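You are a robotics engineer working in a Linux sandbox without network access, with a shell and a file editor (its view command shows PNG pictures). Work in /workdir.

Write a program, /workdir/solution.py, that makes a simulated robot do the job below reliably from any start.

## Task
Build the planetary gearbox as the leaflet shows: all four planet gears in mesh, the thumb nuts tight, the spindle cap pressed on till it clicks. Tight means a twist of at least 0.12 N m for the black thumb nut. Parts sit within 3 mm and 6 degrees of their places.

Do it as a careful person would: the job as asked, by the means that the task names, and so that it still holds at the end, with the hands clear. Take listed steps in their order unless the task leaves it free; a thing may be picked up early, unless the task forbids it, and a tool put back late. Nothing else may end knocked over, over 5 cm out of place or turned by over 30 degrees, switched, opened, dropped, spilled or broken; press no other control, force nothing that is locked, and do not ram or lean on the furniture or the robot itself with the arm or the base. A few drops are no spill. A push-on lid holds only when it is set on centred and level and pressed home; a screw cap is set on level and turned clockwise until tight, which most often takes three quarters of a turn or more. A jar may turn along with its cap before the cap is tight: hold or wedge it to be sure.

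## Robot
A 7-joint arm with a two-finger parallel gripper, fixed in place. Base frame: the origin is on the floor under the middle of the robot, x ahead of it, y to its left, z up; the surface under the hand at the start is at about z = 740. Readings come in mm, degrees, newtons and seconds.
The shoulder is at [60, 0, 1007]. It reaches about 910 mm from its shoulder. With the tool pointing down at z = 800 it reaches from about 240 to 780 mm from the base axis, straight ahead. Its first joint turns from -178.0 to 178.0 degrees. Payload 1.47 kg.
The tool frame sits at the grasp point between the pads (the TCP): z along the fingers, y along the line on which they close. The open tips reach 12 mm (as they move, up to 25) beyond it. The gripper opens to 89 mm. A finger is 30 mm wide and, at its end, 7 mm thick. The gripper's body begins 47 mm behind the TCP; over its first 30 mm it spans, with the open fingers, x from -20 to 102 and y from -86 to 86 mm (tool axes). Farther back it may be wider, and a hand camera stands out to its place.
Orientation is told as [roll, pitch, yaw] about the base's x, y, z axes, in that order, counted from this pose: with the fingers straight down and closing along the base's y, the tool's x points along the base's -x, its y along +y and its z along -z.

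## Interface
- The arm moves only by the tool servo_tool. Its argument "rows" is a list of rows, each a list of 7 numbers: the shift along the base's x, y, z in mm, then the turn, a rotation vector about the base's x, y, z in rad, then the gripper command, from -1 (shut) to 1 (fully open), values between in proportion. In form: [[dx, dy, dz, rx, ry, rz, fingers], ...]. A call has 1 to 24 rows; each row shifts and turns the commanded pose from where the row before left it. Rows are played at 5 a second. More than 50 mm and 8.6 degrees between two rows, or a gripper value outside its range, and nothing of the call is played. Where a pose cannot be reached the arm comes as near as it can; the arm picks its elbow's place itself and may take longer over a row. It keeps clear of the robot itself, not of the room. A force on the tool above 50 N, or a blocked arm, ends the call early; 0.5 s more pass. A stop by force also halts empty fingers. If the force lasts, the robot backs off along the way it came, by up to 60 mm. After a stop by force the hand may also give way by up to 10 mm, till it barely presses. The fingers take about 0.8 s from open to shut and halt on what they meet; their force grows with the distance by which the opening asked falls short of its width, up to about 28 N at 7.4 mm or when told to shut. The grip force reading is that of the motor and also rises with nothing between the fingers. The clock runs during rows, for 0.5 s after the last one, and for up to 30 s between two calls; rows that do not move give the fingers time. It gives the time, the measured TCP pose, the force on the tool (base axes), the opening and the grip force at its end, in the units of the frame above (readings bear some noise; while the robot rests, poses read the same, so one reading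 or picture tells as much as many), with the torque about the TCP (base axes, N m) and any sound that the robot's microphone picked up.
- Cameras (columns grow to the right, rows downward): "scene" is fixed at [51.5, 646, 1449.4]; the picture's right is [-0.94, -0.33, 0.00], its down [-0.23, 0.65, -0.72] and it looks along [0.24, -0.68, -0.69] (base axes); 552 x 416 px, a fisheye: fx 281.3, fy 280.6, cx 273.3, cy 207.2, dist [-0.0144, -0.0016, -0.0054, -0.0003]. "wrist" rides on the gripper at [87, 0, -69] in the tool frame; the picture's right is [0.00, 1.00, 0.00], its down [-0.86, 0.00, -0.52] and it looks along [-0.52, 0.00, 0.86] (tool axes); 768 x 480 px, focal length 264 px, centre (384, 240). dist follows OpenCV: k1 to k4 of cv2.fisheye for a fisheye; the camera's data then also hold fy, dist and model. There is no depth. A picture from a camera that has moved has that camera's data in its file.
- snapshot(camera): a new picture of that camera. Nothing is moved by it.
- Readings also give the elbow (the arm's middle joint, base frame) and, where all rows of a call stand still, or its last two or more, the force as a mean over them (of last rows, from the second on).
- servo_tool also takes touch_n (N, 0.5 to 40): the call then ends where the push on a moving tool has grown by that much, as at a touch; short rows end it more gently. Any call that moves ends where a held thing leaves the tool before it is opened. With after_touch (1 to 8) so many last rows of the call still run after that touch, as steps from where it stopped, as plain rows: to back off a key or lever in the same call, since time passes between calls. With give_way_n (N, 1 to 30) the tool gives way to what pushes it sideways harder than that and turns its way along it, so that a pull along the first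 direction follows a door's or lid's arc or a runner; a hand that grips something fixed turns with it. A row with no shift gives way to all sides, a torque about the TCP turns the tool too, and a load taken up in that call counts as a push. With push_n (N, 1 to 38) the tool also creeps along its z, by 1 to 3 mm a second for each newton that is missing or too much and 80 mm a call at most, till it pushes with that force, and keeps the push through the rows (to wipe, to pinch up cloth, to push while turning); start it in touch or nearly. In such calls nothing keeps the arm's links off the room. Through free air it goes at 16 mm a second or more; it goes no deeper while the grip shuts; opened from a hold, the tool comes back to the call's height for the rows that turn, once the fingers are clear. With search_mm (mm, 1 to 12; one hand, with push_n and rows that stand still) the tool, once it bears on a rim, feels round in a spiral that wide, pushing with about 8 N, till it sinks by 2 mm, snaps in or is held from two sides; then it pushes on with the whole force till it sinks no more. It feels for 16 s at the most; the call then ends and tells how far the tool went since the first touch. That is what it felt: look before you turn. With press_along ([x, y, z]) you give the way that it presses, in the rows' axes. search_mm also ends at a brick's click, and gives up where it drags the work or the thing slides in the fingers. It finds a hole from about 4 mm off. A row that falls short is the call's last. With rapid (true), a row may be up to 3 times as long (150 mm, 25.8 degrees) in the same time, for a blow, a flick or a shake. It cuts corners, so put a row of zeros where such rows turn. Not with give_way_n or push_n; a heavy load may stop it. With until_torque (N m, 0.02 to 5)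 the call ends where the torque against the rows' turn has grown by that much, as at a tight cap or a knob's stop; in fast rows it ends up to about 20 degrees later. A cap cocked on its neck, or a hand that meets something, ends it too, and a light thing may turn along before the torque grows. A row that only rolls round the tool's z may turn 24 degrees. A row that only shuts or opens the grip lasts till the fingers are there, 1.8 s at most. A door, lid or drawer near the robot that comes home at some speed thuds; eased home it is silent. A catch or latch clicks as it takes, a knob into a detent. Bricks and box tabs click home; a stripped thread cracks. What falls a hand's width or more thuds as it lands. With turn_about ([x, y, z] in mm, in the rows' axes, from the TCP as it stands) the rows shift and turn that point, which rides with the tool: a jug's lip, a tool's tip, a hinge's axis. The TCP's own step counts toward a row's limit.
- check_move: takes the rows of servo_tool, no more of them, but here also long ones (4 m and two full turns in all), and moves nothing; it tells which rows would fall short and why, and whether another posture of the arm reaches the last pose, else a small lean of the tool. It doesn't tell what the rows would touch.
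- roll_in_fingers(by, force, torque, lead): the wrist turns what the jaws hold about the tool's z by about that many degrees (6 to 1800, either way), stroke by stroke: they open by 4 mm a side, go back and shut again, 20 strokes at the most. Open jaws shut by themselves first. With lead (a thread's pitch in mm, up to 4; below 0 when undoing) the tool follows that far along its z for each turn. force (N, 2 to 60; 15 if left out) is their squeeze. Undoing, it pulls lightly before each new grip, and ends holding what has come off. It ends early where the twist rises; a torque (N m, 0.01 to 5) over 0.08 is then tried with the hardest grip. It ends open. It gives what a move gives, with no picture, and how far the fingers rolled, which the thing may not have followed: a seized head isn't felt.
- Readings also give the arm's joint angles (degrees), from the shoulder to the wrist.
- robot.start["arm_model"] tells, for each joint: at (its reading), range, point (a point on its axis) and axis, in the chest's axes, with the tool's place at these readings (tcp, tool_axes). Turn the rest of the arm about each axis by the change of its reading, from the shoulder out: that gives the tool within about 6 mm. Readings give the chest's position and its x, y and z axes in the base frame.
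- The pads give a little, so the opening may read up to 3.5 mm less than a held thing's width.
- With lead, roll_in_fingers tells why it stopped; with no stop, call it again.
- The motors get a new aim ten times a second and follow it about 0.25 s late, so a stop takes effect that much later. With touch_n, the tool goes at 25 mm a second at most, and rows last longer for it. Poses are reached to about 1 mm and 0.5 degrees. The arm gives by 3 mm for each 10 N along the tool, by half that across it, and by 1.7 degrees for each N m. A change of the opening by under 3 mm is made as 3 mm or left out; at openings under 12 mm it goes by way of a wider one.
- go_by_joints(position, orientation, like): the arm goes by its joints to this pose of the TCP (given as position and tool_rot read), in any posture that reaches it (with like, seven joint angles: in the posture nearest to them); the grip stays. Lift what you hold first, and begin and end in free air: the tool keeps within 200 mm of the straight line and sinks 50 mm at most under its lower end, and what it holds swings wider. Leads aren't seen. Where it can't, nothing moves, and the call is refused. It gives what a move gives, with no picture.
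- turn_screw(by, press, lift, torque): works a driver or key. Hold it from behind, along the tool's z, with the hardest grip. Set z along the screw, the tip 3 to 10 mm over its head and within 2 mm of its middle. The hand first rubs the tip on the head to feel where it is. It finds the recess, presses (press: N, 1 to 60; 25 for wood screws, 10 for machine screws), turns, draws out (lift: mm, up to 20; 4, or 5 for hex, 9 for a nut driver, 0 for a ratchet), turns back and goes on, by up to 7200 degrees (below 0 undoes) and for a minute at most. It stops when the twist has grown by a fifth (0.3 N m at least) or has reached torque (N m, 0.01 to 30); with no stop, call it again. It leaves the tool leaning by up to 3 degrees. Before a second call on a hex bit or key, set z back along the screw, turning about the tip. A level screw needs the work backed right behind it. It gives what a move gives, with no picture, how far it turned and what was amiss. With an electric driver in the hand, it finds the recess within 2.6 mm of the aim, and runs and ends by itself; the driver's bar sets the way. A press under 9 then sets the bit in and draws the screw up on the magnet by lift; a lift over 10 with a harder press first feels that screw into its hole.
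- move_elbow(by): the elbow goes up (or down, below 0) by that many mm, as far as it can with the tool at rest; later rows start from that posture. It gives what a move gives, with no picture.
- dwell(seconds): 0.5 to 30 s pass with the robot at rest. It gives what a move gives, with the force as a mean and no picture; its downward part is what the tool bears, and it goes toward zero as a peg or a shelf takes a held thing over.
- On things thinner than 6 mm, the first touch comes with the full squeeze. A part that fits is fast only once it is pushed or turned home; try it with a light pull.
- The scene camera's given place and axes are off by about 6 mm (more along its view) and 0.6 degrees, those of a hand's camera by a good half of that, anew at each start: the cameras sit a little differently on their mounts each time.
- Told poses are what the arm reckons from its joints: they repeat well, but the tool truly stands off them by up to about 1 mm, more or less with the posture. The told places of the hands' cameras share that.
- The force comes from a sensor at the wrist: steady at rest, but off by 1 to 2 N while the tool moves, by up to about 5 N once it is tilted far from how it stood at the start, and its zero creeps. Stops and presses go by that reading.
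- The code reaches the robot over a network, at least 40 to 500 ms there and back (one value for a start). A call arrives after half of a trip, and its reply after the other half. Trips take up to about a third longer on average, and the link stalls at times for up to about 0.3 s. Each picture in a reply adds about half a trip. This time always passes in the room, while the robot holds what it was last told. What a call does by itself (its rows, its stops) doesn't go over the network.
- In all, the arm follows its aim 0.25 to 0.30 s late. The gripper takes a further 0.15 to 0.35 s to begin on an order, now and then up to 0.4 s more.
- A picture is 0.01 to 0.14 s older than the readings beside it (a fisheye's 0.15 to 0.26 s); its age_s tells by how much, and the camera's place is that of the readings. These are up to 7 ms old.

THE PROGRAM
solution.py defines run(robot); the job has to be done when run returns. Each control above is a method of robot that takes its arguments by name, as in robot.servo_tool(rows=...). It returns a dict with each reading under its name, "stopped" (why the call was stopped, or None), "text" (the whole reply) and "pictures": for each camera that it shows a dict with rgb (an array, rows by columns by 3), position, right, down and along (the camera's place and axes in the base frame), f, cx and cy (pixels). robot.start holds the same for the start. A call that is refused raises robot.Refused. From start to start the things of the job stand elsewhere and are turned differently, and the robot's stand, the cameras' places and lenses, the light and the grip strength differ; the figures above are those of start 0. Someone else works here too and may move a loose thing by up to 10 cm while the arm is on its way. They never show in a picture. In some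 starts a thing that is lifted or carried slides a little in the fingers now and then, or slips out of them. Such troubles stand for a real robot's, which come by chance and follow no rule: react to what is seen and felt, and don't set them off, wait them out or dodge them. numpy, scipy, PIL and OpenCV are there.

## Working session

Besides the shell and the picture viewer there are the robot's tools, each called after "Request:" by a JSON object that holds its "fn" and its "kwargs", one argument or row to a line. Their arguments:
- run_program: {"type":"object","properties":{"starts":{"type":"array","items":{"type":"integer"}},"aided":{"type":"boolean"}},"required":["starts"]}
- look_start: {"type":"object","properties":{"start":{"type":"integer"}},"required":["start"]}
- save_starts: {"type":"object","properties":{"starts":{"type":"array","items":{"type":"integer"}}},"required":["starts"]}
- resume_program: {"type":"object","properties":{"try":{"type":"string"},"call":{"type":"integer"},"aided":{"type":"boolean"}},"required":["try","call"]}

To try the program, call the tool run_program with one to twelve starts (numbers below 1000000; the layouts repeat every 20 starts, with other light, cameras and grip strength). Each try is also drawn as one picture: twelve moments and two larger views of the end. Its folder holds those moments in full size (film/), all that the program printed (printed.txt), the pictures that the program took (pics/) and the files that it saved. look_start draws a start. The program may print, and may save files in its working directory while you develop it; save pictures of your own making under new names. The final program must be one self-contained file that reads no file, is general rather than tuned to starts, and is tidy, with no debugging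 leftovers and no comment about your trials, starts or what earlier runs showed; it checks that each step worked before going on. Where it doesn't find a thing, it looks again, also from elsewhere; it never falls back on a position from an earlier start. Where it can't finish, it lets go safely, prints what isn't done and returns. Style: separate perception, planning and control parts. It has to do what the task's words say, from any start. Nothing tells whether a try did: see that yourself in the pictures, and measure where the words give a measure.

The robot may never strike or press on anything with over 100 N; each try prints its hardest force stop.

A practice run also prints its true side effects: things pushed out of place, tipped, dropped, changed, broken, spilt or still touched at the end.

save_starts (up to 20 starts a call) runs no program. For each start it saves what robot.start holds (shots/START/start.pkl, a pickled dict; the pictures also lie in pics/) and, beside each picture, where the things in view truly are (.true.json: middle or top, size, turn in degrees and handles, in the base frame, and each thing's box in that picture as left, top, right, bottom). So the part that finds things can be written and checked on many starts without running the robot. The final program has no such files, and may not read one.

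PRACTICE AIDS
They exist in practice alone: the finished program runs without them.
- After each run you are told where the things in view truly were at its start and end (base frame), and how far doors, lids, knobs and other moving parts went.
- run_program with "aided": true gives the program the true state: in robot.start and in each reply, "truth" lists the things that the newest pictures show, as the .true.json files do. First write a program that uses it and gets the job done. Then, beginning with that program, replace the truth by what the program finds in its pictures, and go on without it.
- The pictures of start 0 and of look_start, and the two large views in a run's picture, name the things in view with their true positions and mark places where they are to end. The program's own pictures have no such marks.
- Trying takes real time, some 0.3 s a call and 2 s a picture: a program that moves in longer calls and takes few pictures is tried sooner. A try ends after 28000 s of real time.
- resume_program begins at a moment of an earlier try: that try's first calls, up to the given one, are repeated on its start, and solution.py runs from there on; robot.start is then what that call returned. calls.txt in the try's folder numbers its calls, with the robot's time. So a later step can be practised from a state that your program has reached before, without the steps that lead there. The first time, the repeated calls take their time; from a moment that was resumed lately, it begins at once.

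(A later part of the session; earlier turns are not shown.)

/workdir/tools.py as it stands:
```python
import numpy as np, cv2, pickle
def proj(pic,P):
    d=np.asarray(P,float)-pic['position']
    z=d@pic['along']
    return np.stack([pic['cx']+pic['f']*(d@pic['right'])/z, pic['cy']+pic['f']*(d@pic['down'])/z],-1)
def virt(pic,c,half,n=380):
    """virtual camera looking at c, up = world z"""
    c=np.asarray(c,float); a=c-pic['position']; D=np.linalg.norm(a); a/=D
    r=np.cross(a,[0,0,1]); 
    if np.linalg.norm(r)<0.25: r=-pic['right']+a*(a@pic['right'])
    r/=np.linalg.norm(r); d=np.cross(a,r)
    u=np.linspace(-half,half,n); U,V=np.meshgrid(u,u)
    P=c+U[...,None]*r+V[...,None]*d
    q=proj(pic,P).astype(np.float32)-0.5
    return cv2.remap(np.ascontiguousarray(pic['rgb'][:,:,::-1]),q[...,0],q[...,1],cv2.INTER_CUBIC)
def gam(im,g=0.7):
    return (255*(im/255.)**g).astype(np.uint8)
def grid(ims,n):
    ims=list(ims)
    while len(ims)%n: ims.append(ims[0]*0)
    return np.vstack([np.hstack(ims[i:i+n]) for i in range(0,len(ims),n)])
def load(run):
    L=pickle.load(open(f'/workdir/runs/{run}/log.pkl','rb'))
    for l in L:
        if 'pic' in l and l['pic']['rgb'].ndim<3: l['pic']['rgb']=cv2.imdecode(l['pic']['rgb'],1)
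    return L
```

```bash
cd /workdir; cat dev/lib.py dev/trace.py dev/exp1.py; cat tmp/t5.py; cat dev/show.sh
```

```text
import sys,glob,time,json; sys.path.insert(0,'/workdir')
from tools import *
for _f in sorted(glob.glob('/workdir/src/*.py')): exec(compile(open(_f).read(),_f,'exec'))
np.set_printoptions(precision=2,suppress=True,linewidth=170)
KIND={'gearbox base':'base','thrust bearing':'bearing','planet carrier':'carrier','ring gear':'ring','sun gear':'sun','planet gear':'planet','top bracket':'bracket','black thumb nut':'nut','gearbox crank':'crank','spindle cap':'cap'}
def true_thing(t):
    k=KIND[t['name']]; s=SHAPES[k]; R=turn(UP,t['yaw']); c=(s.low+s.high)/2
    return Thing(k,Pose(np.array(t['centre'])-R@c,R))
def views_of(L):
    m=Mount()
    for l in L:
        if 'pic' in l: m.learn(Pose(*l['pose']),camera_pose(l['pic']))
    return [View(l['pic'],m,l.get('width',89)) for l in L if 'pic' in l]
def overlay(view,things,n=380,others=(),zoom=1.25,focus=None):
    U=[]
    for t in things:
        P=t.pose(list(t.shape.edges(t.pose.inverse()(view.camera.p)))[0]); k=view.shows(P)
        for o in [*things,*others]: k&=~o.hides(P,view.camera.p)
        U.append(view.pixels(P[k]))
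    uv=np.vstack([view.pixels(t.pose(t.shape.corners)) for t in (focus or things)]); lo=uv.min(0); hi=uv.max(0); c=(lo+hi)/2; h=(hi-lo).max()/2*zoom; sc=n/2/h
    A=np.array([[sc,0,n/2-sc*c[0]],[0,sc,n/2-sc*c[1]]])
    im=gam(cv2.warpAffine(view.rgb[:,:,::-1],A,(n,n),flags=cv2.INTER_CUBIC))
    for u in np.vstack(U)@A[:,:2].T+A[:,2]: cv2.circle(im,tuple((u*16).astype(int)),10,(255,255,0),-1,cv2.LINE_AA,4)
    return im
def label(im,s): cv2.putText(im,s,(3,14),0,0.45,(0,0,0),3); cv2.putText(im,s,(3,14),0,0.45,(255,255,255),1); return im
S9=[0,1,2,6,7,8,10,13,15,16,17,19]
def data(s,run='009'):
    """log, calibrated views, truth dicts"""
    L=load(f'{run}_start{s}'); V=views_of(L); th={}
    for l in L:
        for t in l['truth']: th[(t['name'],tuple(t['centre']))]=t
    T=list(th.values()); b=true_thing([t for t in T if t['name']=='gearbox base'][0])
    r=fit(V[3:6],b,STANDING,calibrate=True); r=fit(V[3:6],r,STANDING,calibrate=True,rounds=NEAR_FIT,prior=b.pose)
    return L,V,T
def poly(t): return Pose.level(t['centre'],t['yaw'])(np.c_[rectangle(*t['size'][:2]),np.zeros(4)])[:,:2]
# ---- dev instrumentation ----
import pickle as _pk, time as _tm, traceback as _tb
np.set_printoptions(precision=2, suppress=True, linewidth=200)
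_LOG = open('log.txt', 'w'); _PICS = []; _STATE = {'n': 0, 't': 0.0}
def note(*a):
    print(f"[{_STATE['t']:.0f}s #{_STATE['n']}]", *[round(float(x), 2) if isinstance(x, (float, np.floating)) else x for x in a], file=_LOG, flush=True)
def _ps(p): return f"p{np.round(p.p,2)} yaw{p.yaw:.1f} tilt{p.tilt:.1f}"
Thing.__repr__ = lambda s: f"<{s.kind} {_ps(s.pose)} s{s.support:.2f}>"
class _Traced:
    def __init__(s, robot):
        s._r = robot; s.start = robot.start; s.Refused = robot.Refused; s.truth = robot.start.get('truth')
    def __getattr__(s, name):
        def call(**kw):
            r = getattr(s._r, name)(**kw); _STATE['n'] += 1
            if 'time' in r: _STATE['t'] = r['time']
            if r.get('truth'): s.truth = r['truth']
            opts = {k: (np.round(v, 2).tolist() if isinstance(v, (list, float)) else v) for k, v in kw.items() if k != 'rows'}
            if 'rows' in kw: opts['n'] = len(kw['rows']); opts['d'] = np.round(np.sum(kw['rows'], 0)[:3], 1).tolist()
            if name == 'snapshot':
                pic = dict(r['pictures'][kw['camera']]); pic['rgb'] = cv2.imencode('.png', pic['rgb'])[1]
                _PICS.append(dict(pic=pic, pose=_STATE.get('pose'), width=_STATE.get('w'), truth=r.get('truth'), n=_STATE['n']))
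                note('  snap', len(_PICS) - 1)
            elif 'position' in r:
                _STATE['pose'] = (np.array(r['position']), Rotation.from_euler('xyz', r['tool_rot'], degrees=True).as_matrix() @ np.diag([-1., 1, -1])); _STATE['w'] = r['grip_width']
                extra = [l for l in r['text'].splitlines() if l.split(':')[0].strip() not in r and 'joints allow' not in l and not l.startswith('truth')]
                note('  ', name, opts, '->', r['position'], r['tool_rot'], 'F', r.get('mean force') or r['ft_force'], 'T', r['torque'], 'w', r['grip_width'], r['grip_force'], 'q', np.round(r['joint angles']).astype(int).tolist(),
                     {k: v for k, v in r.items() if k not in ('stopped', 'text', 'time', 'position', 'tool_rot', 'ft_force', 'mean force', 'torque', 'grip_width', 'grip_force', 'joint angles', 'elbow', 'pictures', 'truth', 'chest position', 'chest axes') and 'joints allow' not in k} or '', str(r['stopped'] or '')[:110], ' | '.join(extra)[:400])
            else: note('  ', name, r['text'][:300])
            return r
        return call
_run = run
def run(robot):
    try: _run(_Traced(robot))
    except Exception:
        note(_tb.format_exc()); print(_tb.format_exc()[-600:])
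    finally: _pk.dump(_PICS, open('log.pkl', 'wb'))
KIND={'gearbox base':'base','thrust bearing':'bearing','planet carrier':'carrier','ring gear':'ring','sun gear':'sun','planet gear':'planet','top bracket':'bracket','black thumb nut':'nut','gearbox crank':'crank','spindle cap':'cap'}
def true_thing(t):
    k=KIND[t['name']]; s=SHAPES[k]; R=turn(UP,t['yaw']); c=(s.low+s.high)/2
    p=np.array(t['centre'])-R@c; p[2]=t['foot_top_z'][0]
    return Thing(k,Pose(p,R))
IN_HAND=(1,0.3,1.5,0.7,4,3)
ENTRY=dict(bearing=67,carrier=60,ring=53.4,sun=54,planet=18.2,bracket=16.4,nut=7.3,crank=8.2,cap=9)
class Job:
    def __init__(s,robot):
        s.robot=robot; s.bench=Bench(); s.linkage=Linkage(robot.start); s.arm=Arm(robot,s.linkage,s.bench); s.planner=Planner(s.linkage,s.bench)
    def survey(s):
        th={}
        for az in (55,0,-55):
            s.arm.swing_to(s.linkage.posed(s.linkage.shoulder*[1,1,0]+500*towards(az)+1090*UP,0)); s.arm.look()
            for t in s.robot.truth: th[(t['name'],tuple(t['centre']))]=t
        T=[true_thing(t) for t in th.values() if t['name'] in KIND]
        s.bench.built=[t for t in T if t.kind=='base']; s.bench.loose=[t for t in T if t.kind!='base']
        for t in th.values():
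            if 'board' in t['name']: s.bench.boards.append(Pose.level(t['centre'],t['yaw'])(np.c_[rectangle(*t['size'][:2]),np.zeros(4)])[:,:2])
        note(T)
    def calibrate(s):
        b=s.bench.built[0]; V=[]
        for side in (-100,0,100):
            t=s.linkage.posed(b.pose.p+120*UP,side); s.arm.travel(t.shifted(-20*t.R[:,0])); V.append(s.arm.look())
        r=fit(V,b,STANDING,calibrate=True); r=fit(V,r,STANDING,calibrate=True,rounds=NEAR_FIT,prior=b.pose); s.bench.built[0]=r
        note('base',r,s.arm.mount.error.p,np.degrees(turn_vector(s.arm.mount.error.R)))
    def seats(s,kind):
        b=s.bench.built[0].pose; z=dict(bearing=9,carrier=16,ring=9,sun=22,planet=22,bracket=47.6,nut=55.1,crank=55.8,cap=67)[kind]
        p=b([0,0,z]); yaw=b.yaw; n=len(s.bench.fitted(kind))
        if kind in('sun','planet'):
            c=s.bench.fitted('carrier')[0].pose; ring=s.bench.fitted('ring')[0].pose
            if kind=='sun': yaw+=wrap(4*wrap(c.yaw-yaw,90)-3*wrap(ring.yaw-yaw,120),30)
            else:
                p=c(PINS[n]+6*UP); yaw+=15+wrap(c.yaw-yaw,90)+3*(wrap(ring.yaw-yaw,120)-wrap(c.yaw-yaw,90))
                note('planet yaw by ring',wrap(yaw-b.yaw,30),'by sun',wrap(15+2*wrap(c.yaw-b.yaw,90)-wrap(s.bench.fitted('sun')[0].pose.yaw-b.yaw,30),30))
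        if kind=='nut': p=b(STUDS[n]+z*UP)
        if kind=='crank': yaw+=wrap(s.bench.fitted('sun')[0].pose.yaw-yaw,60)
        return [Pose.level(p,yaw+a) for a in range(0,360,PERIOD[kind] or 15)]
    def others(s,t): return [o for o in s.bench.things if o is not t and np.linalg.norm(o.middle-t.middle)<150]
    def refit_built(s,view,extra=()):
        for i,t in enumerate(s.bench.built):
            r=fit([view],t,(2,2,0.3 if t.kind=='base' else 1,.2,.2,3 if t.kind in('base','ring','bracket') else 8),[o for o in s.bench.built if o is not t]+list(extra),NEAR_FIT)
            b=s.bench.built[0].pose; rel=b.inverse()@r.pose
            note('   built',t.kind,_ps(rel if i else r.pose),round(r.support,2))
            if r.support>0.3 and t.kind in('base','carrier','sun','ring','planet'): s.bench.built[i]=r if i==0 else r.at(Pose.level([*r.pose.p[:2],t.pose.p[2]],r.pose.yaw))
    def in_hand(s,view,extra=()):
        h=s.arm.held; tool=view.tool
        r=fit([view],h.at(tool@h.pose),IN_HAND,extra,NEAR_FIT,axes=tool.R); new=r.at(tool.inverse()@r.pose)
        st=h.pose.step_to(new.pose); note('in hand',st[:3],np.degrees(st[3:]),r.support); return new
    def pick(s,kind):
        a=s.arm; part=min([t for t in s.bench.loose if t.kind==kind],key=lambda t:np.linalg.norm(t.middle-s.bench.built[0].middle))
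        t0=_tm.time(); grip,seat=s.planner.transfer(part,s.seats(kind),90); note('PLAN',kind,part,grip.pose.p,heading(grip.pose.R[:,0]),grip.cost,_tm.time()-t0)
        tool=part.pose@grip.pose; a.fingers=2*grip.opening/89-1
        a.travel(s.linkage.within_reach(tool.shifted(-60*tool.axis))); v=a.look()
        r=fit([v],part,STANDING,s.others(part)); note('found',r,part.pose.step_to(r.pose)[:3]); s.bench.loose.remove(part)
        if not PERIOD[kind]: r=r.at(Pose.level(r.pose.p,part.pose.yaw))
        part=r; tool=part.pose@grip.pose
        a.follow([tool.shifted(-25*tool.axis)],20); a.feel(tool,6); a.open_to(0)
        a.held=part.at(a.pose.inverse()@part.pose); s.in_hand(a.look())
        a.rise(10); a.play([a.STILL]*2)
        return seat
    def hover(s,kind,seat):
        a=s.arm; tool=seat@a.held.pose.inverse(); tool=tool.shifted(UP*s.bench.headroom(tool,a.opening,a.held)); a.travel(tool)
        v=a.look(); a.held=s.in_hand(v,s.bench.built); s.refit_built(v,[a.held.at(v.tool@a.held.pose)])
        seat=min(s.seats(kind),key=lambda x:x.gap_to(seat)[1])
        return seat
    def left(s,seat):
        st=seat.step_to(s.arm.pose@s.arm.held.pose); note('off seat',st[:3],np.degrees(st[3:])); return st[2]
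    def insert(s,kind,seat):
        a=s.arm; tool=seat@a.held.pose.inverse()
        a.follow([tool.shifted((ENTRY[kind]+4)*UP)],10); s.left(seat); a.play([a.STILL]*2)
        a.feel(tool.shifted(-2*UP),6); left=s.left(seat)
        for k in range(2):
            if left>1.5 and kind not in('nut','cap'):
                a.play([a.STILL]*3,push_n=10,search_mm=3); left=s.left(seat)
                if left>1.5: a.feel(a.pose.shifted(-(left+2)*UP),8); left=s.left(seat)
        a.play([a.STILL]*2)
    def release(s,kind,seat):
        a=s.arm; a.open_to(a.opening+7); s.bench.built.append(Thing(kind,seat)); a.held=None
        a.rise(max(40,860-a.pose.p[2])); s.refit_built(a.look())
def run(robot):
    j=Job(robot); j.survey(); j.calibrate(); a=j.arm
    for kind in ['bearing','carrier','ring','sun']+['planet']*4+['bracket','nut']:
        seat=j.pick(kind); seat=j.hover(kind,seat); j.insert(kind,seat)
        if kind=='nut':
            a.look()
            for k in range(2): a.call('roll_in_fingers',by=360,force=15,torque=0.2,lead=1.0); a.look()
        j.release(kind,seat)
exec(open('/workdir/dev/lib.py').read())
ims=[]; N=dict(planet=4,nut=3)
for s in S9:
    L,V,T=data(s); t0=time.time(); C=Chart(V[:3],(430,0),800,2.0); B=C.boards(); lf=C.leaflet(B) if B else None
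    tb=[poly(t) for t in T if 'board' in t['name']]; tl=poly([t for t in T if 'leaf' in t['name']][0])
    err=[min(np.abs(outside(p,b)).max() for b in B).round(1) for p in tb] if B else None
    zone=(C.beside(B)<130)&(outside(lf,C.grid)>0); out=[]
    for name,k in KIND.items():
        S=C.sightings(k,zone); tt=[true_thing(t) for t in T if t['name']==name]; ok=[min(np.linalg.norm(p-t.middle[:2]) for t in tt)<18 for _,p in S]
        good=[sc for (sc,_),o in zip(S,ok) if o]; bad=[sc for (sc,_),o in zip(S,ok) if not o]
        out.append(f"{k[:4]} {min(good,default=0):.2f}/{max(bad,default=0):.2f}"+('!' if len(good)<len(tt) or min(good)<max(bad,default=0) else ''))
    print(s,len(B),err,' '.join(out),round(time.time()-t0,1))
    col,w=C.layer(TABLE_Z); im=((np.exp(np.stack([col[...,1]+col[...,2],col[...,2],col[...,0]+col[...,2]],-1))*w[...,None]).sum(0)/(w.sum(0)[...,None]+1e-12)).clip(0,255).astype(np.uint8).copy()
    for p,c in [(b,(0,0,255)) for b in B]+[(lf,(255,0,0)),(tl,(0,255,0))]: cv2.polylines(im,[((p-C.corner)/2).astype(np.int32)],True,c,2)
    ims.append(cv2.resize(im[100:,150:700],None,fx=.45,fy=.45,interpolation=cv2.INTER_AREA))
cv2.imwrite('tmp/a.png',grid(ims,6))
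#!/bin/bash
# show.sh run [from to]: the log without free moves
grep -v "snap\|go_by_joints" /workdir/runs/$1/log.txt | awk '!(/servo_tool \{.n.:/ && !/stopped/ && /d.: \[/ && !/d.: \[0.0, 0.0, 0.0\]/)' | sed -e "s/ q \[[^]]*\]//" -e "s/servo_tool //" -e "s/stopped in row \([0-9]*\): the force on the tool changed by as much as was asked.*/TOUCH r\1/" -e "s/'//g" -e 's/  */ /g' -e "s/{stopped in row \([0-9]*\): .the force on the tool changed.*/TOUCH/" | cut -c1-${W:-260}
```

```bash
cd /workdir; cat tools.py; cat dev/exp3.py | sed -n 60,101p; cat dev/exp4.py | sed -n 1,91p | tail -40; nproc; free -g
```

```text
import numpy as np, cv2, pickle
def proj(pic,P):
    d=np.asarray(P,float)-pic['position']
    z=d@pic['along']
    return np.stack([pic['cx']+pic['f']*(d@pic['right'])/z, pic['cy']+pic['f']*(d@pic['down'])/z],-1)
def virt(pic,c,half,n=380):
    """virtual camera looking at c, up = world z"""
    c=np.asarray(c,float); a=c-pic['position']; D=np.linalg.norm(a); a/=D
    r=np.cross(a,[0,0,1]); 
    if np.linalg.norm(r)<0.25: r=-pic['right']+a*(a@pic['right'])
    r/=np.linalg.norm(r); d=np.cross(a,r)
    u=np.linspace(-half,half,n); U,V=np.meshgrid(u,u)
    P=c+U[...,None]*r+V[...,None]*d
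    q=proj(pic,P).astype(np.float32)-0.5
    return cv2.remap(np.ascontiguousarray(pic['rgb'][:,:,::-1]),q[...,0],q[...,1],cv2.INTER_CUBIC)
def gam(im,g=0.7):
    return (255*(im/255.)**g).astype(np.uint8)
def grid(ims,n):
    ims=list(ims)
    while len(ims)%n: ims.append(ims[0]*0)
    return np.vstack([np.hstack(ims[i:i+n]) for i in range(0,len(ims),n)])
def load(run):
    L=pickle.load(open(f'/workdir/runs/{run}/log.pkl','rb'))
    for l in L:
        if 'pic' in l and l['pic']['rgb'].ndim<3: l['pic']['rgb']=cv2.imdecode(l['pic']['rgb'],1)
    return L
        a.rise(10); a.play([a.STILL]*2)
        return seat
    def hover(s,kind,seat):
        a=s.arm; tool=seat@a.held.pose.inverse(); tool=tool.shifted(UP*s.bench.headroom(tool,a.opening,a.held)); a.travel(tool)
        v=a.look(); a.held=s.in_hand(v,s.bench.built); s.refit_built(v,[a.held.at(v.tool@a.held.pose)])
        seat=min(s.seats(kind),key=lambda x:x.gap_to(seat)[1])
        return seat
    def left(s,seat):
        st=seat.step_to(s.arm.pose@s.arm.held.pose); note('off seat',st[:3],np.degrees(st[3:])); return st[2]
    def insert(s,kind,seat):
        a=s.arm; tool=seat@a.held.pose.inverse()
        a.follow([tool.shifted((ENTRY[kind]+4)*UP)],10); s.left(seat); a.play([a.STILL]*2)
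        a.feel(tool.shifted(-2*UP),6); left=s.left(seat)
        for k in range(2):
            if left>1.5 and kind not in('nut','cap'):
                a.play([a.STILL]*3,push_n=10,search_mm=3); left=s.left(seat)
                if left>1.5: a.feel(a.pose.shifted(-(left+2)*UP),8); left=s.left(seat)
        a.play([a.STILL]*2)
    def release(s,kind,seat):
        a=s.arm; a.open_to(a.opening+7); s.bench.built.append(Thing(kind,seat)); a.held=None
        a.rise(max(40,860-a.pose.p[2])); s.refit_built(a.look())

def run(robot):
    j=Job(robot); a=j.arm; K=j.linkage; a.fingers=2*43.5/89-1
    at=lambda side,z: K.posed(np.array([412.9,316.2,z]),side)
    def tell():
        a.look(); note([(t['name'],t['centre'],t['yaw'],t['foot_top_z']) for t in robot.truth if 'base' in t['name'] or ('nut' in t['name'] and t['centre'][2]>790)])
    def spin(angle,step,lead):
        n=int(np.ceil(abs(angle)/step)); return [np.r_[a.pose.axis*(-angle/360*lead/n),-a.pose.axis*np.radians(angle)/n]]*n
    a.open_to(33); a.travel(at(140,860)); a.feel(at(140,830),5); z=830
    for k in range(8):
        a.open_to(0)
        ok=a.play(spin(-280,23.5,1) if k<3 else spin(-280,12,1),until_torque=0.06)
        if not ok:
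            tell(); a.play([a.STILL]*2)
            for tq in (0.1,0.1,0.1):
                a.play(spin(-30,2,1),until_torque=tq); a.play([a.STILL]*2); tell()
            break
        z-=280/360; a.open_to(33); a.play(spin(280,23.5,0)); a.follow([at(140,z)])
    a.open_to(33); tell(); a.rise(60)
    for p,side,lean in [([560,100,900],0,[0,-60,0]),([560,100,900],90,[60,0,0]),([560,100,900],-45,[-42,-42,0]),([520,100,900],0,[0,40,0])]:
        t=K.posed(np.array(p,float),side,np.radians(lean)); note('IK',K.posture(t),t.R[:,0]); note(a.travel(t),a.reading['elbow'])
        t0=_tm.time(); grip,seat=s.planner.transfer(part,s.seats(kind),90); note('PLAN',kind,part,grip.pose.p,heading(grip.pose.R[:,0]),grip.cost,_tm.time()-t0)
        tool=part.pose@grip.pose; a.fingers=2*grip.opening/89-1
        a.travel(s.linkage.within_reach(tool.shifted(-60*tool.axis))); v=a.look()
        r=fit([v],part,STANDING,s.others(part)); note('found',r,part.pose.step_to(r.pose)[:3]); s.bench.loose.remove(part)
        if not PERIOD[kind]: r=r.at(Pose.level(r.pose.p,part.pose.yaw))
        part=r; tool=part.pose@grip.pose
        a.follow([tool.shifted(-25*tool.axis)],20); a.feel(tool,6); a.open_to(0)
        a.held=part.at(a.pose.inverse()@part.pose); s.in_hand(a.look())
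        a.rise(10); a.play([a.STILL]*2)
        return seat
    def hover(s,kind,seat):
        a=s.arm; tool=seat@a.held.pose.inverse(); tool=tool.shifted(UP*s.bench.headroom(tool,a.opening,a.held)); a.travel(tool)
        v=a.look(); a.held=s.in_hand(v,s.bench.built); s.refit_built(v,[a.held.at(v.tool@a.held.pose)])
        seat=min(s.seats(kind),key=lambda x:x.gap_to(seat)[1])
        return seat
    def left(s,seat):
        st=seat.step_to(s.arm.pose@s.arm.held.pose); note('off seat',st[:3],np.degrees(st[3:])); return st[2]
    def insert(s,kind,seat):
        a=s.arm; tool=seat@a.held.pose.inverse()
        a.follow([tool.shifted((ENTRY[kind]+4)*UP)],10); s.left(seat); a.play([a.STILL]*2)
        a.feel(tool.shifted(-2*UP),6); left=s.left(seat)
        for k in range(2):
            if left>1.5 and kind not in('nut','cap'):
                a.play([a.STILL]*3,push_n=10,search_mm=3); left=s.left(seat)
                if left>1.5: a.feel(a.pose.shifted(-(left+2)*UP),8); left=s.left(seat)
        a.play([a.STILL]*2)
    def release(s,kind,seat):
        a=s.arm; a.open_to(a.opening+7); s.bench.built.append(Thing(kind,seat)); a.held=None
        a.rise(max(40,860-a.pose.p[2])); s.refit_built(a.look())

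def run(robot):
    j=Job(robot); a=j.arm; j.survey(); lf=[t for t in robot.truth if 'leaflet' in t['name']]
    lf=[t for l in _PICS for t in l['truth'] if 'leaflet' in t['name']]
    if lf: j.bench.leaflet=Pose.level(lf[0]['centre'],lf[0]['yaw'])(np.c_[rectangle(*lf[0]['size'][:2]),np.zeros(4)])[:,:2]
    j.calibrate(); rng=np.random.default_rng(1)
    for t in sorted(j.bench.loose,key=lambda t:j.linkage.bearing(t.middle)):
        spot=t.middle+rng.normal(0,4,3)
        for aside in (55,-55):
            if not a.travel(j.planner.viewpoint(spot,110,0,aside)): note('NOT REACHED')
            a.look(); _PICS[-1]['tag']=(t.kind,spot)
2
               total        used        free      shared  buff/cache   available
Mem:               3           0           3           0           0           3
Swap:              0           0           0
```

View /workdir/start0/pics/000_scene.png

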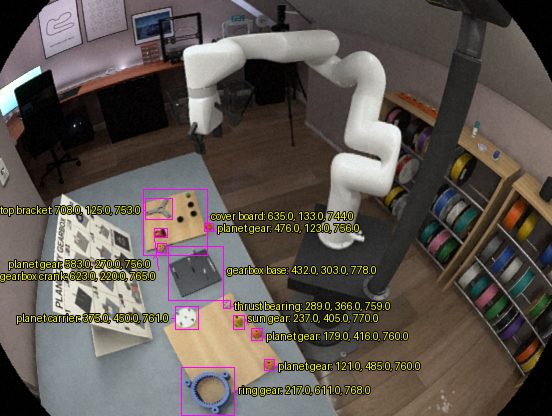

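```bash
cd /workdir; sed -i "s/tl=poly(\[t for t in T if 'leaf' in t\['name'\]\]\[0\])/tl=[poly(t) for t in T if 'leaf' in t['name']]; tl=tl[0] if tl else B[0]/" tmp/t5.py; timeout 550 python tmp/t5.py
```

```text
0 2 [np.float64(3.0), np.float64(2.6)] base 0.85/0.17 bear 0.49/0.37 carr 0.91/0.30 ring 0.62/0.00 sun 0.82/0.00 plan 0.77/0.12 brac 0.84/0.31 nut 0.39/0.38 cran 0.73/0.11 cap 0.77/0.00 7.3
1 2 [np.float64(2.5), np.float64(1.7)] base 0.84/0.18 bear 0.74/0.50 carr 0.36/0.27 ring 0.41/0.00 sun 0.77/0.00 plan 0.57/0.15 brac 0.76/0.25 nut 0.47/0.34 cran 0.74/0.15 cap 0.77/0.00 6.8
2 2 [np.float64(2.1), np.float64(2.6)] base 0.92/0.17 bear 0.00/0.52! carr 0.96/0.31 ring 0.69/0.00 sun 0.78/0.00 plan 0.86/0.11 brac 0.85/0.31 nut 0.76/0.40 cran 0.64/0.13 cap 0.77/0.00 7.4
6 2 [np.float64(1.6), np.float64(3.6)] base 0.87/0.24 bear 0.63/0.37 carr 0.87/0.30 ring 0.60/0.17 sun 0.81/0.00 plan 0.61/0.15 brac 0.81/0.36 nut 0.33/0.32 cran 0.68/0.13 cap 0.80/0.00 6.6
7 2 [np.float64(2.8), np.float64(1.0)] base 0.88/0.23 bear 0.41/0.41! carr 0.89/0.31 ring 0.50/0.00 sun 0.79/0.00 plan 0.89/0.14 brac 0.86/0.32 nut 0.76/0.46 cran 0.77/0.00 cap 0.82/0.00 6.8
8 2 [np.float64(4.5), np.float64(2.0)] base 0.87/0.19 bear 0.28/0.41! carr 0.94/0.31 ring 0.65/0.00 sun 0.80/0.00 plan 0.84/0.15 brac 0.86/0.31 nut 0.63/0.34 cran 0.61/0.15 cap 0.75/0.00 6.9
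10 2 [np.float64(2.3), np.float64(1.9)] base 0.77/0.19 bear 0.82/0.51 carr 0.88/0.28 ring 0.50/0.00 sun 0.72/0.00 plan 0.74/0.15 brac 0.74/0.33 nut 0.48/0.28 cran 0.63/0.16 cap 0.79/0.00 6.8
13 2 [np.float64(1.9), np.float64(4.8)] base 0.84/0.13 bear 0.43/0.52! carr 0.95/0.31 ring 0.63/0.00 sun 0.83/0.00 plan 0.82/0.00 brac 0.80/0.32 nut 0.62/0.30 cran 0.65/0.14 cap 0.81/0.00 6.3
15 2 [np.float64(3.9), np.float64(2.0)] base 0.95/0.20 bear 0.00/0.43! carr 0.97/0.31 ring 0.51/0.00 sun 0.74/0.00 plan 0.84/0.13 brac 0.78/0.31 nut 0.56/0.25 cran 0.63/0.17 cap 0.68/0.00 6.7
16 2 [np.float64(1.0), np.float64(1.2)] base 0.63/0.24 bear 0.40/0.46! carr 0.97/0.30 ring 0.22/0.00 sun 0.81/0.00 plan 0.54/0.00 brac 0.76/0.33 nut 0.42/0.33 cran 0.77/0.11 cap 0.77/0.00 6.9
17 2 [np.float64(2.6), np.float64(2.8)] base 0.92/0.19 bear 0.20/0.35! carr 0.89/0.34 ring 0.79/0.00 sun 0.79/0.00 plan 0.86/0.13 brac 0.87/0.33 nut 0.43/0.34 cran 0.78/0.15 cap 0.75/0.00 6.8
19 2 [np.float64(13.5), np.float64(8.9)] base 0.79/0.20 bear 0.77/0.36 carr 0.88/0.26 ring 0.51/0.16 sun 0.71/0.00 plan 0.44/0.17 brac 0.45/0.30 nut 0.28/0.36! cran 0.59/0.22 cap 0.59/0.00 6.8
```

View /workdir/tmp/a.png

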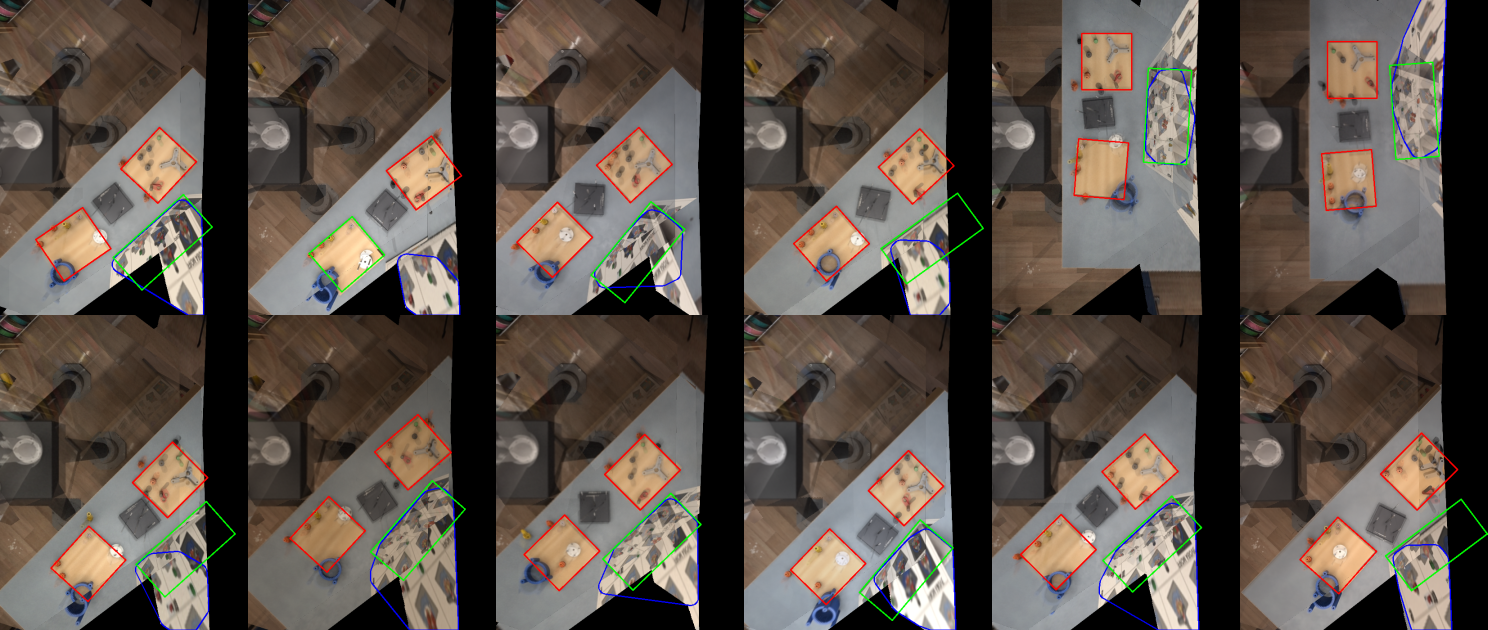

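```bash
cd /workdir; W=210 dev/show.sh 006_start5 | grep -v "built \(bear\|ring\|carr\)" | sed -n 20,110p
```

```text
[69s #33] {touch_n: 6, n: 6, d: [-0.7, 0.1, -24.4]} -> [285.6, 367.4, 771.3] [0.2, -0.2, -113.4] F [-0.3, 0.2, 0.0] T [-0.02, -0.05, 0.0] w 68.7 0.1 
[71s #34] {n: 2, d: [0.0, 0.0, 0.0]} -> [285.6, 367.3, 771.5] [0.2, -0.2, -113.1] F [-0.11, 0.19, 0.07] T [-0.04, -0.01, 0.0] w 59.8 27.5 
[71s #35] in hand [ 0.26 -0.3 -0.74] [ 0.45 0.14 -0.15] 0.67
[74s #37] {n: 2, d: [0.0, 0.0, 0.0]} -> [285.6, 367.1, 780.6] [0.2, -0.2, -113.1] F [0.05, 0.13, -0.32] T [-0.03, 0.0, 0.0] w 59.8 28.0 
[76s #39] in hand [ 0.23 -0.25 -0.73] [ 0.38 0.18 -0.13] 0.68
[76s #39] built base p[402.74 267.72 740.06] yaw-14.8 tilt0.1 0.75
[78s #40] off seat [-0.41 -0.11 64.03] [0.33 0.16 0.21]
[79s #41] {n: 2, d: [0.0, 0.0, 0.0]} -> [402.3, 267.8, 841.9] [0.4, 0.1, -104.7] F [-0.23, 0.18, -0.48] T [-0.03, -0.04, 0.01] w 59.8 27.7 
[82s #42] {touch_n: 6, n: 15, d: [0.3, 0.2, -66.1]} -> [402.7, 268.6, 779.0] [0.6, -0.5, -104.6] F [0.4, 0.7, 0.9] T [0.01, -0.02, 0.01] w 59.8 27.8 TOUCH
[82s #42] off seat [0.14 0.44 1.24] [-0.33 0.02 0.21]
[83s #43] {n: 2, d: [0.0, 0.0, 0.0]} -> [402.7, 268.6, 779.1] [0.6, -0.5, -104.6] F [0.33, 0.65, 0.39] T [-0.01, -0.01, 0.01] w 59.8 28.0 
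[85s #44] {n: 2, d: [0.0, 0.0, 0.0]} -> [402.7, 268.6, 779.1] [0.6, -0.5, -104.6] F [0.01, 0.26, 0.09] T [-0.02, -0.02, 0.01] w 66.6 0.1 
[87s #46] built base p[402.8 267.62 739.87] yaw-14.7 tilt0.2 0.75
[87s #46] PLAN ring <ring p[132.07 523.73 749. ] yaw-74.0 tilt0.0 s0.00> [ 54.99 -31.75 39.16] 150.0 0.6 0.03
[90s #48] found <ring p[131.63 523.95 748.87] yaw-74.1 tilt0.1 s0.82> [-0.44 0.23 -0.13]
[94s #50] {touch_n: 6, n: 6, d: [-0.1, -0.5, -24.6]} -> [116.2, 461.9, 788.5] [0.3, -0.4, -104.1] F [0.1, 0.1, -0.2] T [-0.02, 0.02, 0.0] w 25.5 0.0 
[95s #51] {n: 2, d: [0.0, 0.0, 0.0]} -> [116.3, 462.0, 788.7] [0.3, -0.4, -104.1] F [0.16, 0.06, -0.14] T [0.01, 0.02, -0.01] w 16.7 28.0 
[95s #52] in hand [ 0.43 0.05 -0.33] [ 0.03 -0.16 -0.29] 0.73
[98s #54] {n: 2, d: [0.0, 0.0, 0.0]} -> [116.0, 461.8, 798.2] [0.3, -0.5, -104.1] F [0.09, 0.2, -0.66] T [-0.08, 0.02, 0.0] w 16.7 27.9 
[101s #56] in hand [ 0.35 0.08 -0.31] [ 0. -0.23 -0.27] 0.74
[101s #56] built base p[402.72 268.24 739.63] yaw-14.7 tilt0.2 0.78
[103s #57] off seat [ 0.56 0.78 58.1 ] [ 0.03 -0.05 -0.01]
[104s #58] {n: 2, d: [0.0, 0.0, 0.0]} -> [341.0, 252.1, 845.7] [0.4, -0.1, -165.0] F [0.09, 0.41, -0.61] T [-0.05, 0.05, 0.0] w 16.7 27.8 
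[107s #59] {touch_n: 6, n: 13, d: [-0.4, -0.7, -59.9]} -> [341.1, 251.2, 789.3] [0.3, 0.1, -165.0] F [0.0, 0.2, 0.0] T [-0.02, 0.01, 0.01] w 16.7 28.0 TOUCH
[107s #59] off seat [ 0.62 -0.2 1.71] [ 0.05 -0.15 -0.01]
[115s #60] {push_n: 10, search_mm: 3, n: 3, d: [0.0, 0.0, 0.0]} -> [339.2, 249.0, 788.5] [0.0, 1.9, -165.3] F [-0.23, 0.24, 7.17] T [-0.02, 0.01, 0.02] w 16.7 28.0 {the tool went since the first touch: [-2.2, -
[115s #60] off seat [-0.09 -2.23 2.96] [ 0.8 -1.81 -0.3 ]
[116s #61] {touch_n: 8, n: 2, d: [0.0, 0.0, -5.0]} -> [339.4, 249.2, 788.1] [0.0, 1.9, -165.3] F [0.6, 0.2, -1.0] T [0.01, 0.06, 0.02] w 16.7 28.0 TOUCH
[116s #61] off seat [ 0.11 -2.03 2.56] [ 0.8 -1.81 -0.3 ]
[127s #62] {push_n: 10, search_mm: 3, n: 3, d: [0.0, 0.0, 0.0]} -> [336.4, 245.9, 786.1] [0.4, 4.1, -164.9] F [0.04, -0.93, 7.06] T [0.11, -0.02, -0.03] w 16.7 28.4 {the tool went since the first touch: [-3.4, 
[127s #62] off seat [-1.62 -4.79 3.11] [ 0.99 -4.04 0.09]
[128s #63] {touch_n: 8, n: 3, d: [0.0, 0.0, -5.1]} -> [336.7, 246.4, 786.1] [0.4, 4.0, -164.9] F [0.5, 0.0, -0.5] T [0.04, 0.04, 0.01] w 16.7 28.2 TOUCH
[128s #63] off seat [-1.37 -4.31 2.99] [ 0.97 -3.94 0.09]
[129s #64] {n: 2, d: [0.0, 0.0, 0.0]} -> [336.6, 246.2, 786.1] [0.4, 4.0, -164.9] F [0.59, 0.08, -0.41] T [-0.01, 0.02, 0.03] w 16.7 27.9 
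[130s #65] {n: 2, d: [0.0, 0.0, 0.0]} -> [336.5, 246.2, 786.1] [0.4, 4.0, -164.9] F [0.33, -0.05, -0.3] T [0.0, 0.05, 0.01] w 24.1 0.1 
[132s #67] built base p[401.91 268.61 739.96] yaw-15.5 tilt0.3 0.34
[132s #67] PLAN sun <sun p[172. 357. 749.] yaw-40.0 tilt0.0 s0.00> [ 0. 0. 45.66] 120.0 0.0 1.6
[137s #69] found <sun p[172.14 356.81 748.91] yaw-39.7 tilt0.0 s0.75> [ 0.14 -0.19 -0.09]
[141s #71] {touch_n: 6, n: 6, d: [-0.7, -0.5, -24.5]} -> [172.6, 356.6, 795.0] [0.2, -0.3, -100.0] F [0.1, 0.3, 0.0] T [-0.04, 0.0, 0.0] w 26.9 0.0 
[142s #72] {n: 2, d: [0.0, 0.0, 0.0]} -> [172.2, 356.6, 795.1] [0.1, -0.3, -100.0] F [0.18, 0.37, 0.02] T [-0.05, 0.04, 0.0] w 18.0 28.1 
[142s #73] in hand [-0.34 0.06 0.93] [ 0.27 0.65 -0.23] 0.68
[145s #75] {n: 2, d: [0.0, 0.0, 0.0]} -> [171.9, 356.5, 804.6] [0.1, -0.3, -100.0] F [-0.2, 0.19, -0.22] T [-0.03, -0.03, 0.0] w 18.0 27.5 
[150s #77] in hand [-0.05 0.17 0.54] [ 0.13 0.32 -0.26] 0.69
[150s #77] built base p[400.97 266.54 739.87] yaw-15.4 tilt0.3 0.39
[151s #78] off seat [-0.45 0.02 58.5 ] [ 0.06 -0.22 0.09]
[152s #79] {n: 2, d: [0.0, 0.0, 0.0]} -> [400.6, 266.8, 867.2] [0.1, -0.4, 158.3] F [-0.02, 0.36, -0.07] T [-0.05, 0.0, 0.01] w 18.0 27.3 
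[154s #80] {touch_n: 6, n: 14, d: [0.6, -0.1, -60.6]} -> [401.1, 266.4, 861.7] [0.1, -0.4, 158.3] F [0.3, 0.3, -0.1] T [-0.03, 0.02, 0.01] w 18.0 27.9 TOUCH
[154s #80] off seat [ 0.05 -0.28 53.1 ] [ 0.06 -0.22 0.09]
[160s #81] {push_n: 10, search_mm: 3, n: 3, d: [0.0, 0.0, 0.0]} -> [399.9, 264.1, 809.0] [0.0, -0.1, 158.2] F [-0.67, -0.88, 3.47] T [-0.05, -0.01, 0.01] w 18.0 28.2 {the tool went since the first touch: [-1.4,
[160s #81] off seat [-0.9 -2.59 0.4 ] [ 0.04 -0.54 -0.01]
[161s #82] {n: 2, d: [0.0, 0.0, 0.0]} -> [399.9, 264.1, 809.0] [0.0, -0.1, 158.2] F [-0.18, 0.34, 0.27] T [-0.06, -0.01, 0.0] w 18.0 27.7 
[162s #83] {n: 2, d: [0.0, 0.0, 0.0]} -> [399.9, 264.1, 809.0] [0.0, -0.1, 158.2] F [0.0, 0.35, -0.02] T [-0.05, 0.01, 0.01] w 24.8 0.1 
[164s #85] built base p[399.51 264.36 739.74] yaw-13.4 tilt0.2 0.68
[164s #85] built sun p[ 0.52 1.96 21.89] yaw-125.5 tilt0.2 0.36
[164s #85] planet yaw by ring 10.74 by sun -9.05
[164s #85] PLAN planet <planet p[579. 64. 749.] yaw-66.0 tilt0.0 s0.00> [-0.78 -2.9 40.12] 75.0 0.2 8.36
[176s #87] found <planet p[578.9 63.75 748.94] yaw-65.8 tilt0.0 s0.72> [-0.1 -0.25 -0.06]
[179s #89] {touch_n: 6, n: 7, d: [0.3, -0.6, -25.9]} -> [576.4, 62.5, 788.5] [0.0, 0.0, -170.6] F [-0.1, 0.5, -0.1] T [-0.07, -0.01, 0.01] w 21.8 0.1 
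[181s #90] {n: 2, d: [0.0, 0.0, 0.0]} -> [576.4, 62.4, 788.6] [0.0, 0.0, -170.6] F [0.01, 0.38, 0.11] T [-0.06, 0.0, 0.01] w 13.9 28.0 
[181s #91] in hand [-0.04 0.86 0.25] [0.34 1.17 0.71] 0.6
[183s #93] {n: 2, d: [0.0, 0.0, 0.0]} -> [576.6, 63.3, 798.5] [0.0, 0.0, -170.6] F [-0.03, 0.18, -0.22] T [-0.03, -0.01, 0.0] w 13.9 27.4 
[187s #95] in hand [0.23 0.95 0.12] [0.23 1.58 0.4 ] 0.67
[187s #95] built base p[399.85 264.21 739.76] yaw-13.2 tilt0.1 0.79
[187s #95] built sun p[ 0.32 0.6 22.01] yaw-122.5 tilt0.5 0.55
[187s #95] planet yaw by ring 9.85 by sun -11.9
[189s #96] off seat [ 0.12 0.21 22.3 ] [0.07 0.03 0.02]
[190s #97] {n: 2, d: [0.0, 0.0, 0.0]} -> [375.0, 269.6, 824.4] [0.1, -1.5, -167.7] F [-0.03, 0.41, -0.25] T [-0.04, -0.01, 0.01] w 13.9 27.5 
[191s #98] {touch_n: 6, n: 6, d: [-0.1, -0.2, -24.5]} -> [374.8, 269.8, 816.8] [0.1, -1.5, -167.7] F [-0.2, 0.4, 0.8] T [-0.06, -0.01, 0.0] w 13.9 28.1 TOUCH
[191s #98] off seat [-0.01 0.42 14.9 ] [ 0.09 -0.07 0.02]
[200s #99] {push_n: 10, search_mm: 3, n: 3, d: [0.0, 0.0, 0.0]} -> [374.1, 270.4, 802.5] [0.8, -1.2, -167.1] F [-1.04, -1.84, 6.96] T [-0.03, -0.04, 0.02] w 13.9 28.0 {the tool went since the first touch: [-0.9
[200s #99] off seat [-0.4 0.61 0.62] [-0.53 -0.51 0.64]
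[201s #100] {n: 2, d: [0.0, 0.0, 0.0]} -> [374.2, 270.4, 802.6] [0.8, -1.2, -167.1] F [-0.14, -0.59, 0.96] T [-0.02, 0.0, 0.01] w 13.9 27.8 
[202s #101] {n: 2, d: [0.0, 0.0, 0.0]} -> [374.2, 270.4, 802.6] [0.8, -1.3, -167.1] F [-0.02, -0.02, 0.17] T [-0.02, 0.0, 0.0] w 20.7 0.1 
[204s #103] built base p[400.18 264.07 739.85] yaw-13.1 tilt0.2 0.79
[204s #103] built sun p[-0.02 -0.35 21.9 ] yaw-124.8 tilt0.2 0.76
[204s #103] built planet p[-24.92 0.53 22.51] yaw-45.0 tilt0.2 0.75
[204s #103] planet yaw by ring 12.72 by sun -12.6
[204s #103] PLAN planet <planet p[123. 396. 749.] yaw-40.0 tilt0.0 s0.00> [ 2.12 -2.12 40.12] 135.0 0.2 6.13
[214s #105] found <planet p[122.64 395.87 748.93] yaw-39.7 tilt0.1 s0.75> [-0.36 -0.13 -0.07]
[218s #107] {touch_n: 6, n: 6, d: [-0.6, 0.4, -24.5]} -> [123.0, 392.9, 789.3] [-0.2, 0.2, -84.5] F [0.0, 0.2, -0.1] T [-0.03, -0.01, 0.0] w 24.1 0.0 
[220s #108] {n: 2, d: [0.0, 0.0, 0.0]} -> [122.9, 392.9, 789.4] [-0.2, 0.2, -84.5] F [-0.15, 0.22, 0.14] T [-0.01, -0.02, 0.01] w 13.9 27.4 
[220s #109] in hand [-0.09 -0.19 0.3 ] [ 0.38 1.36 -0.11] 0.62
[222s #111] {n: 2, d: [0.0, 0.0, 0.0]} -> [122.6, 392.6, 798.7] [-0.2, 0.2, -84.5] F [-0.24, 0.15, -0.33] T [-0.02, -0.03, -0.01] w 13.9 28.4 
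[226s #113] in hand [-0.01 -0.11 0.11] [ 0.31 1.22 -0.22] 0.69
[226s #113] built base p[400.05 264.31 739.79] yaw-13.2 tilt0.1 0.8
[226s #113] built sun p[ 0.25 -0.57 21.9 ] yaw-124.6 tilt0.1 0.78
[226s #113] built planet p[-24.71 0.35 22.32] yaw-44.8 tilt0.1 0.76
[226s #113] planet yaw by ring 12.33 by sun -12.38
[228s #114] off seat [ 0.49 0.81 22.42] [ 0.16 -0.4 0.05]
[229s #115] {n: 2, d: [0.0, 0.0, 0.0]} -> [393.4, 239.7, 825.2] [0.4, -0.8, -105.8] F [0.24, 0.09, -0.38] T [-0.01, 0.02, 0.0] w 13.9 27.9 
[231s #116] {touch_n: 6, n: 6, d: [-0.2, -0.7, -24.5]} -> [393.4, 239.0, 802.7] [0.3, -1.3, -105.8] F [-0.3, -0.5, 1.8] T [-0.06, -0.03, 0.0] w 13.9 28.1 TOUCH
```

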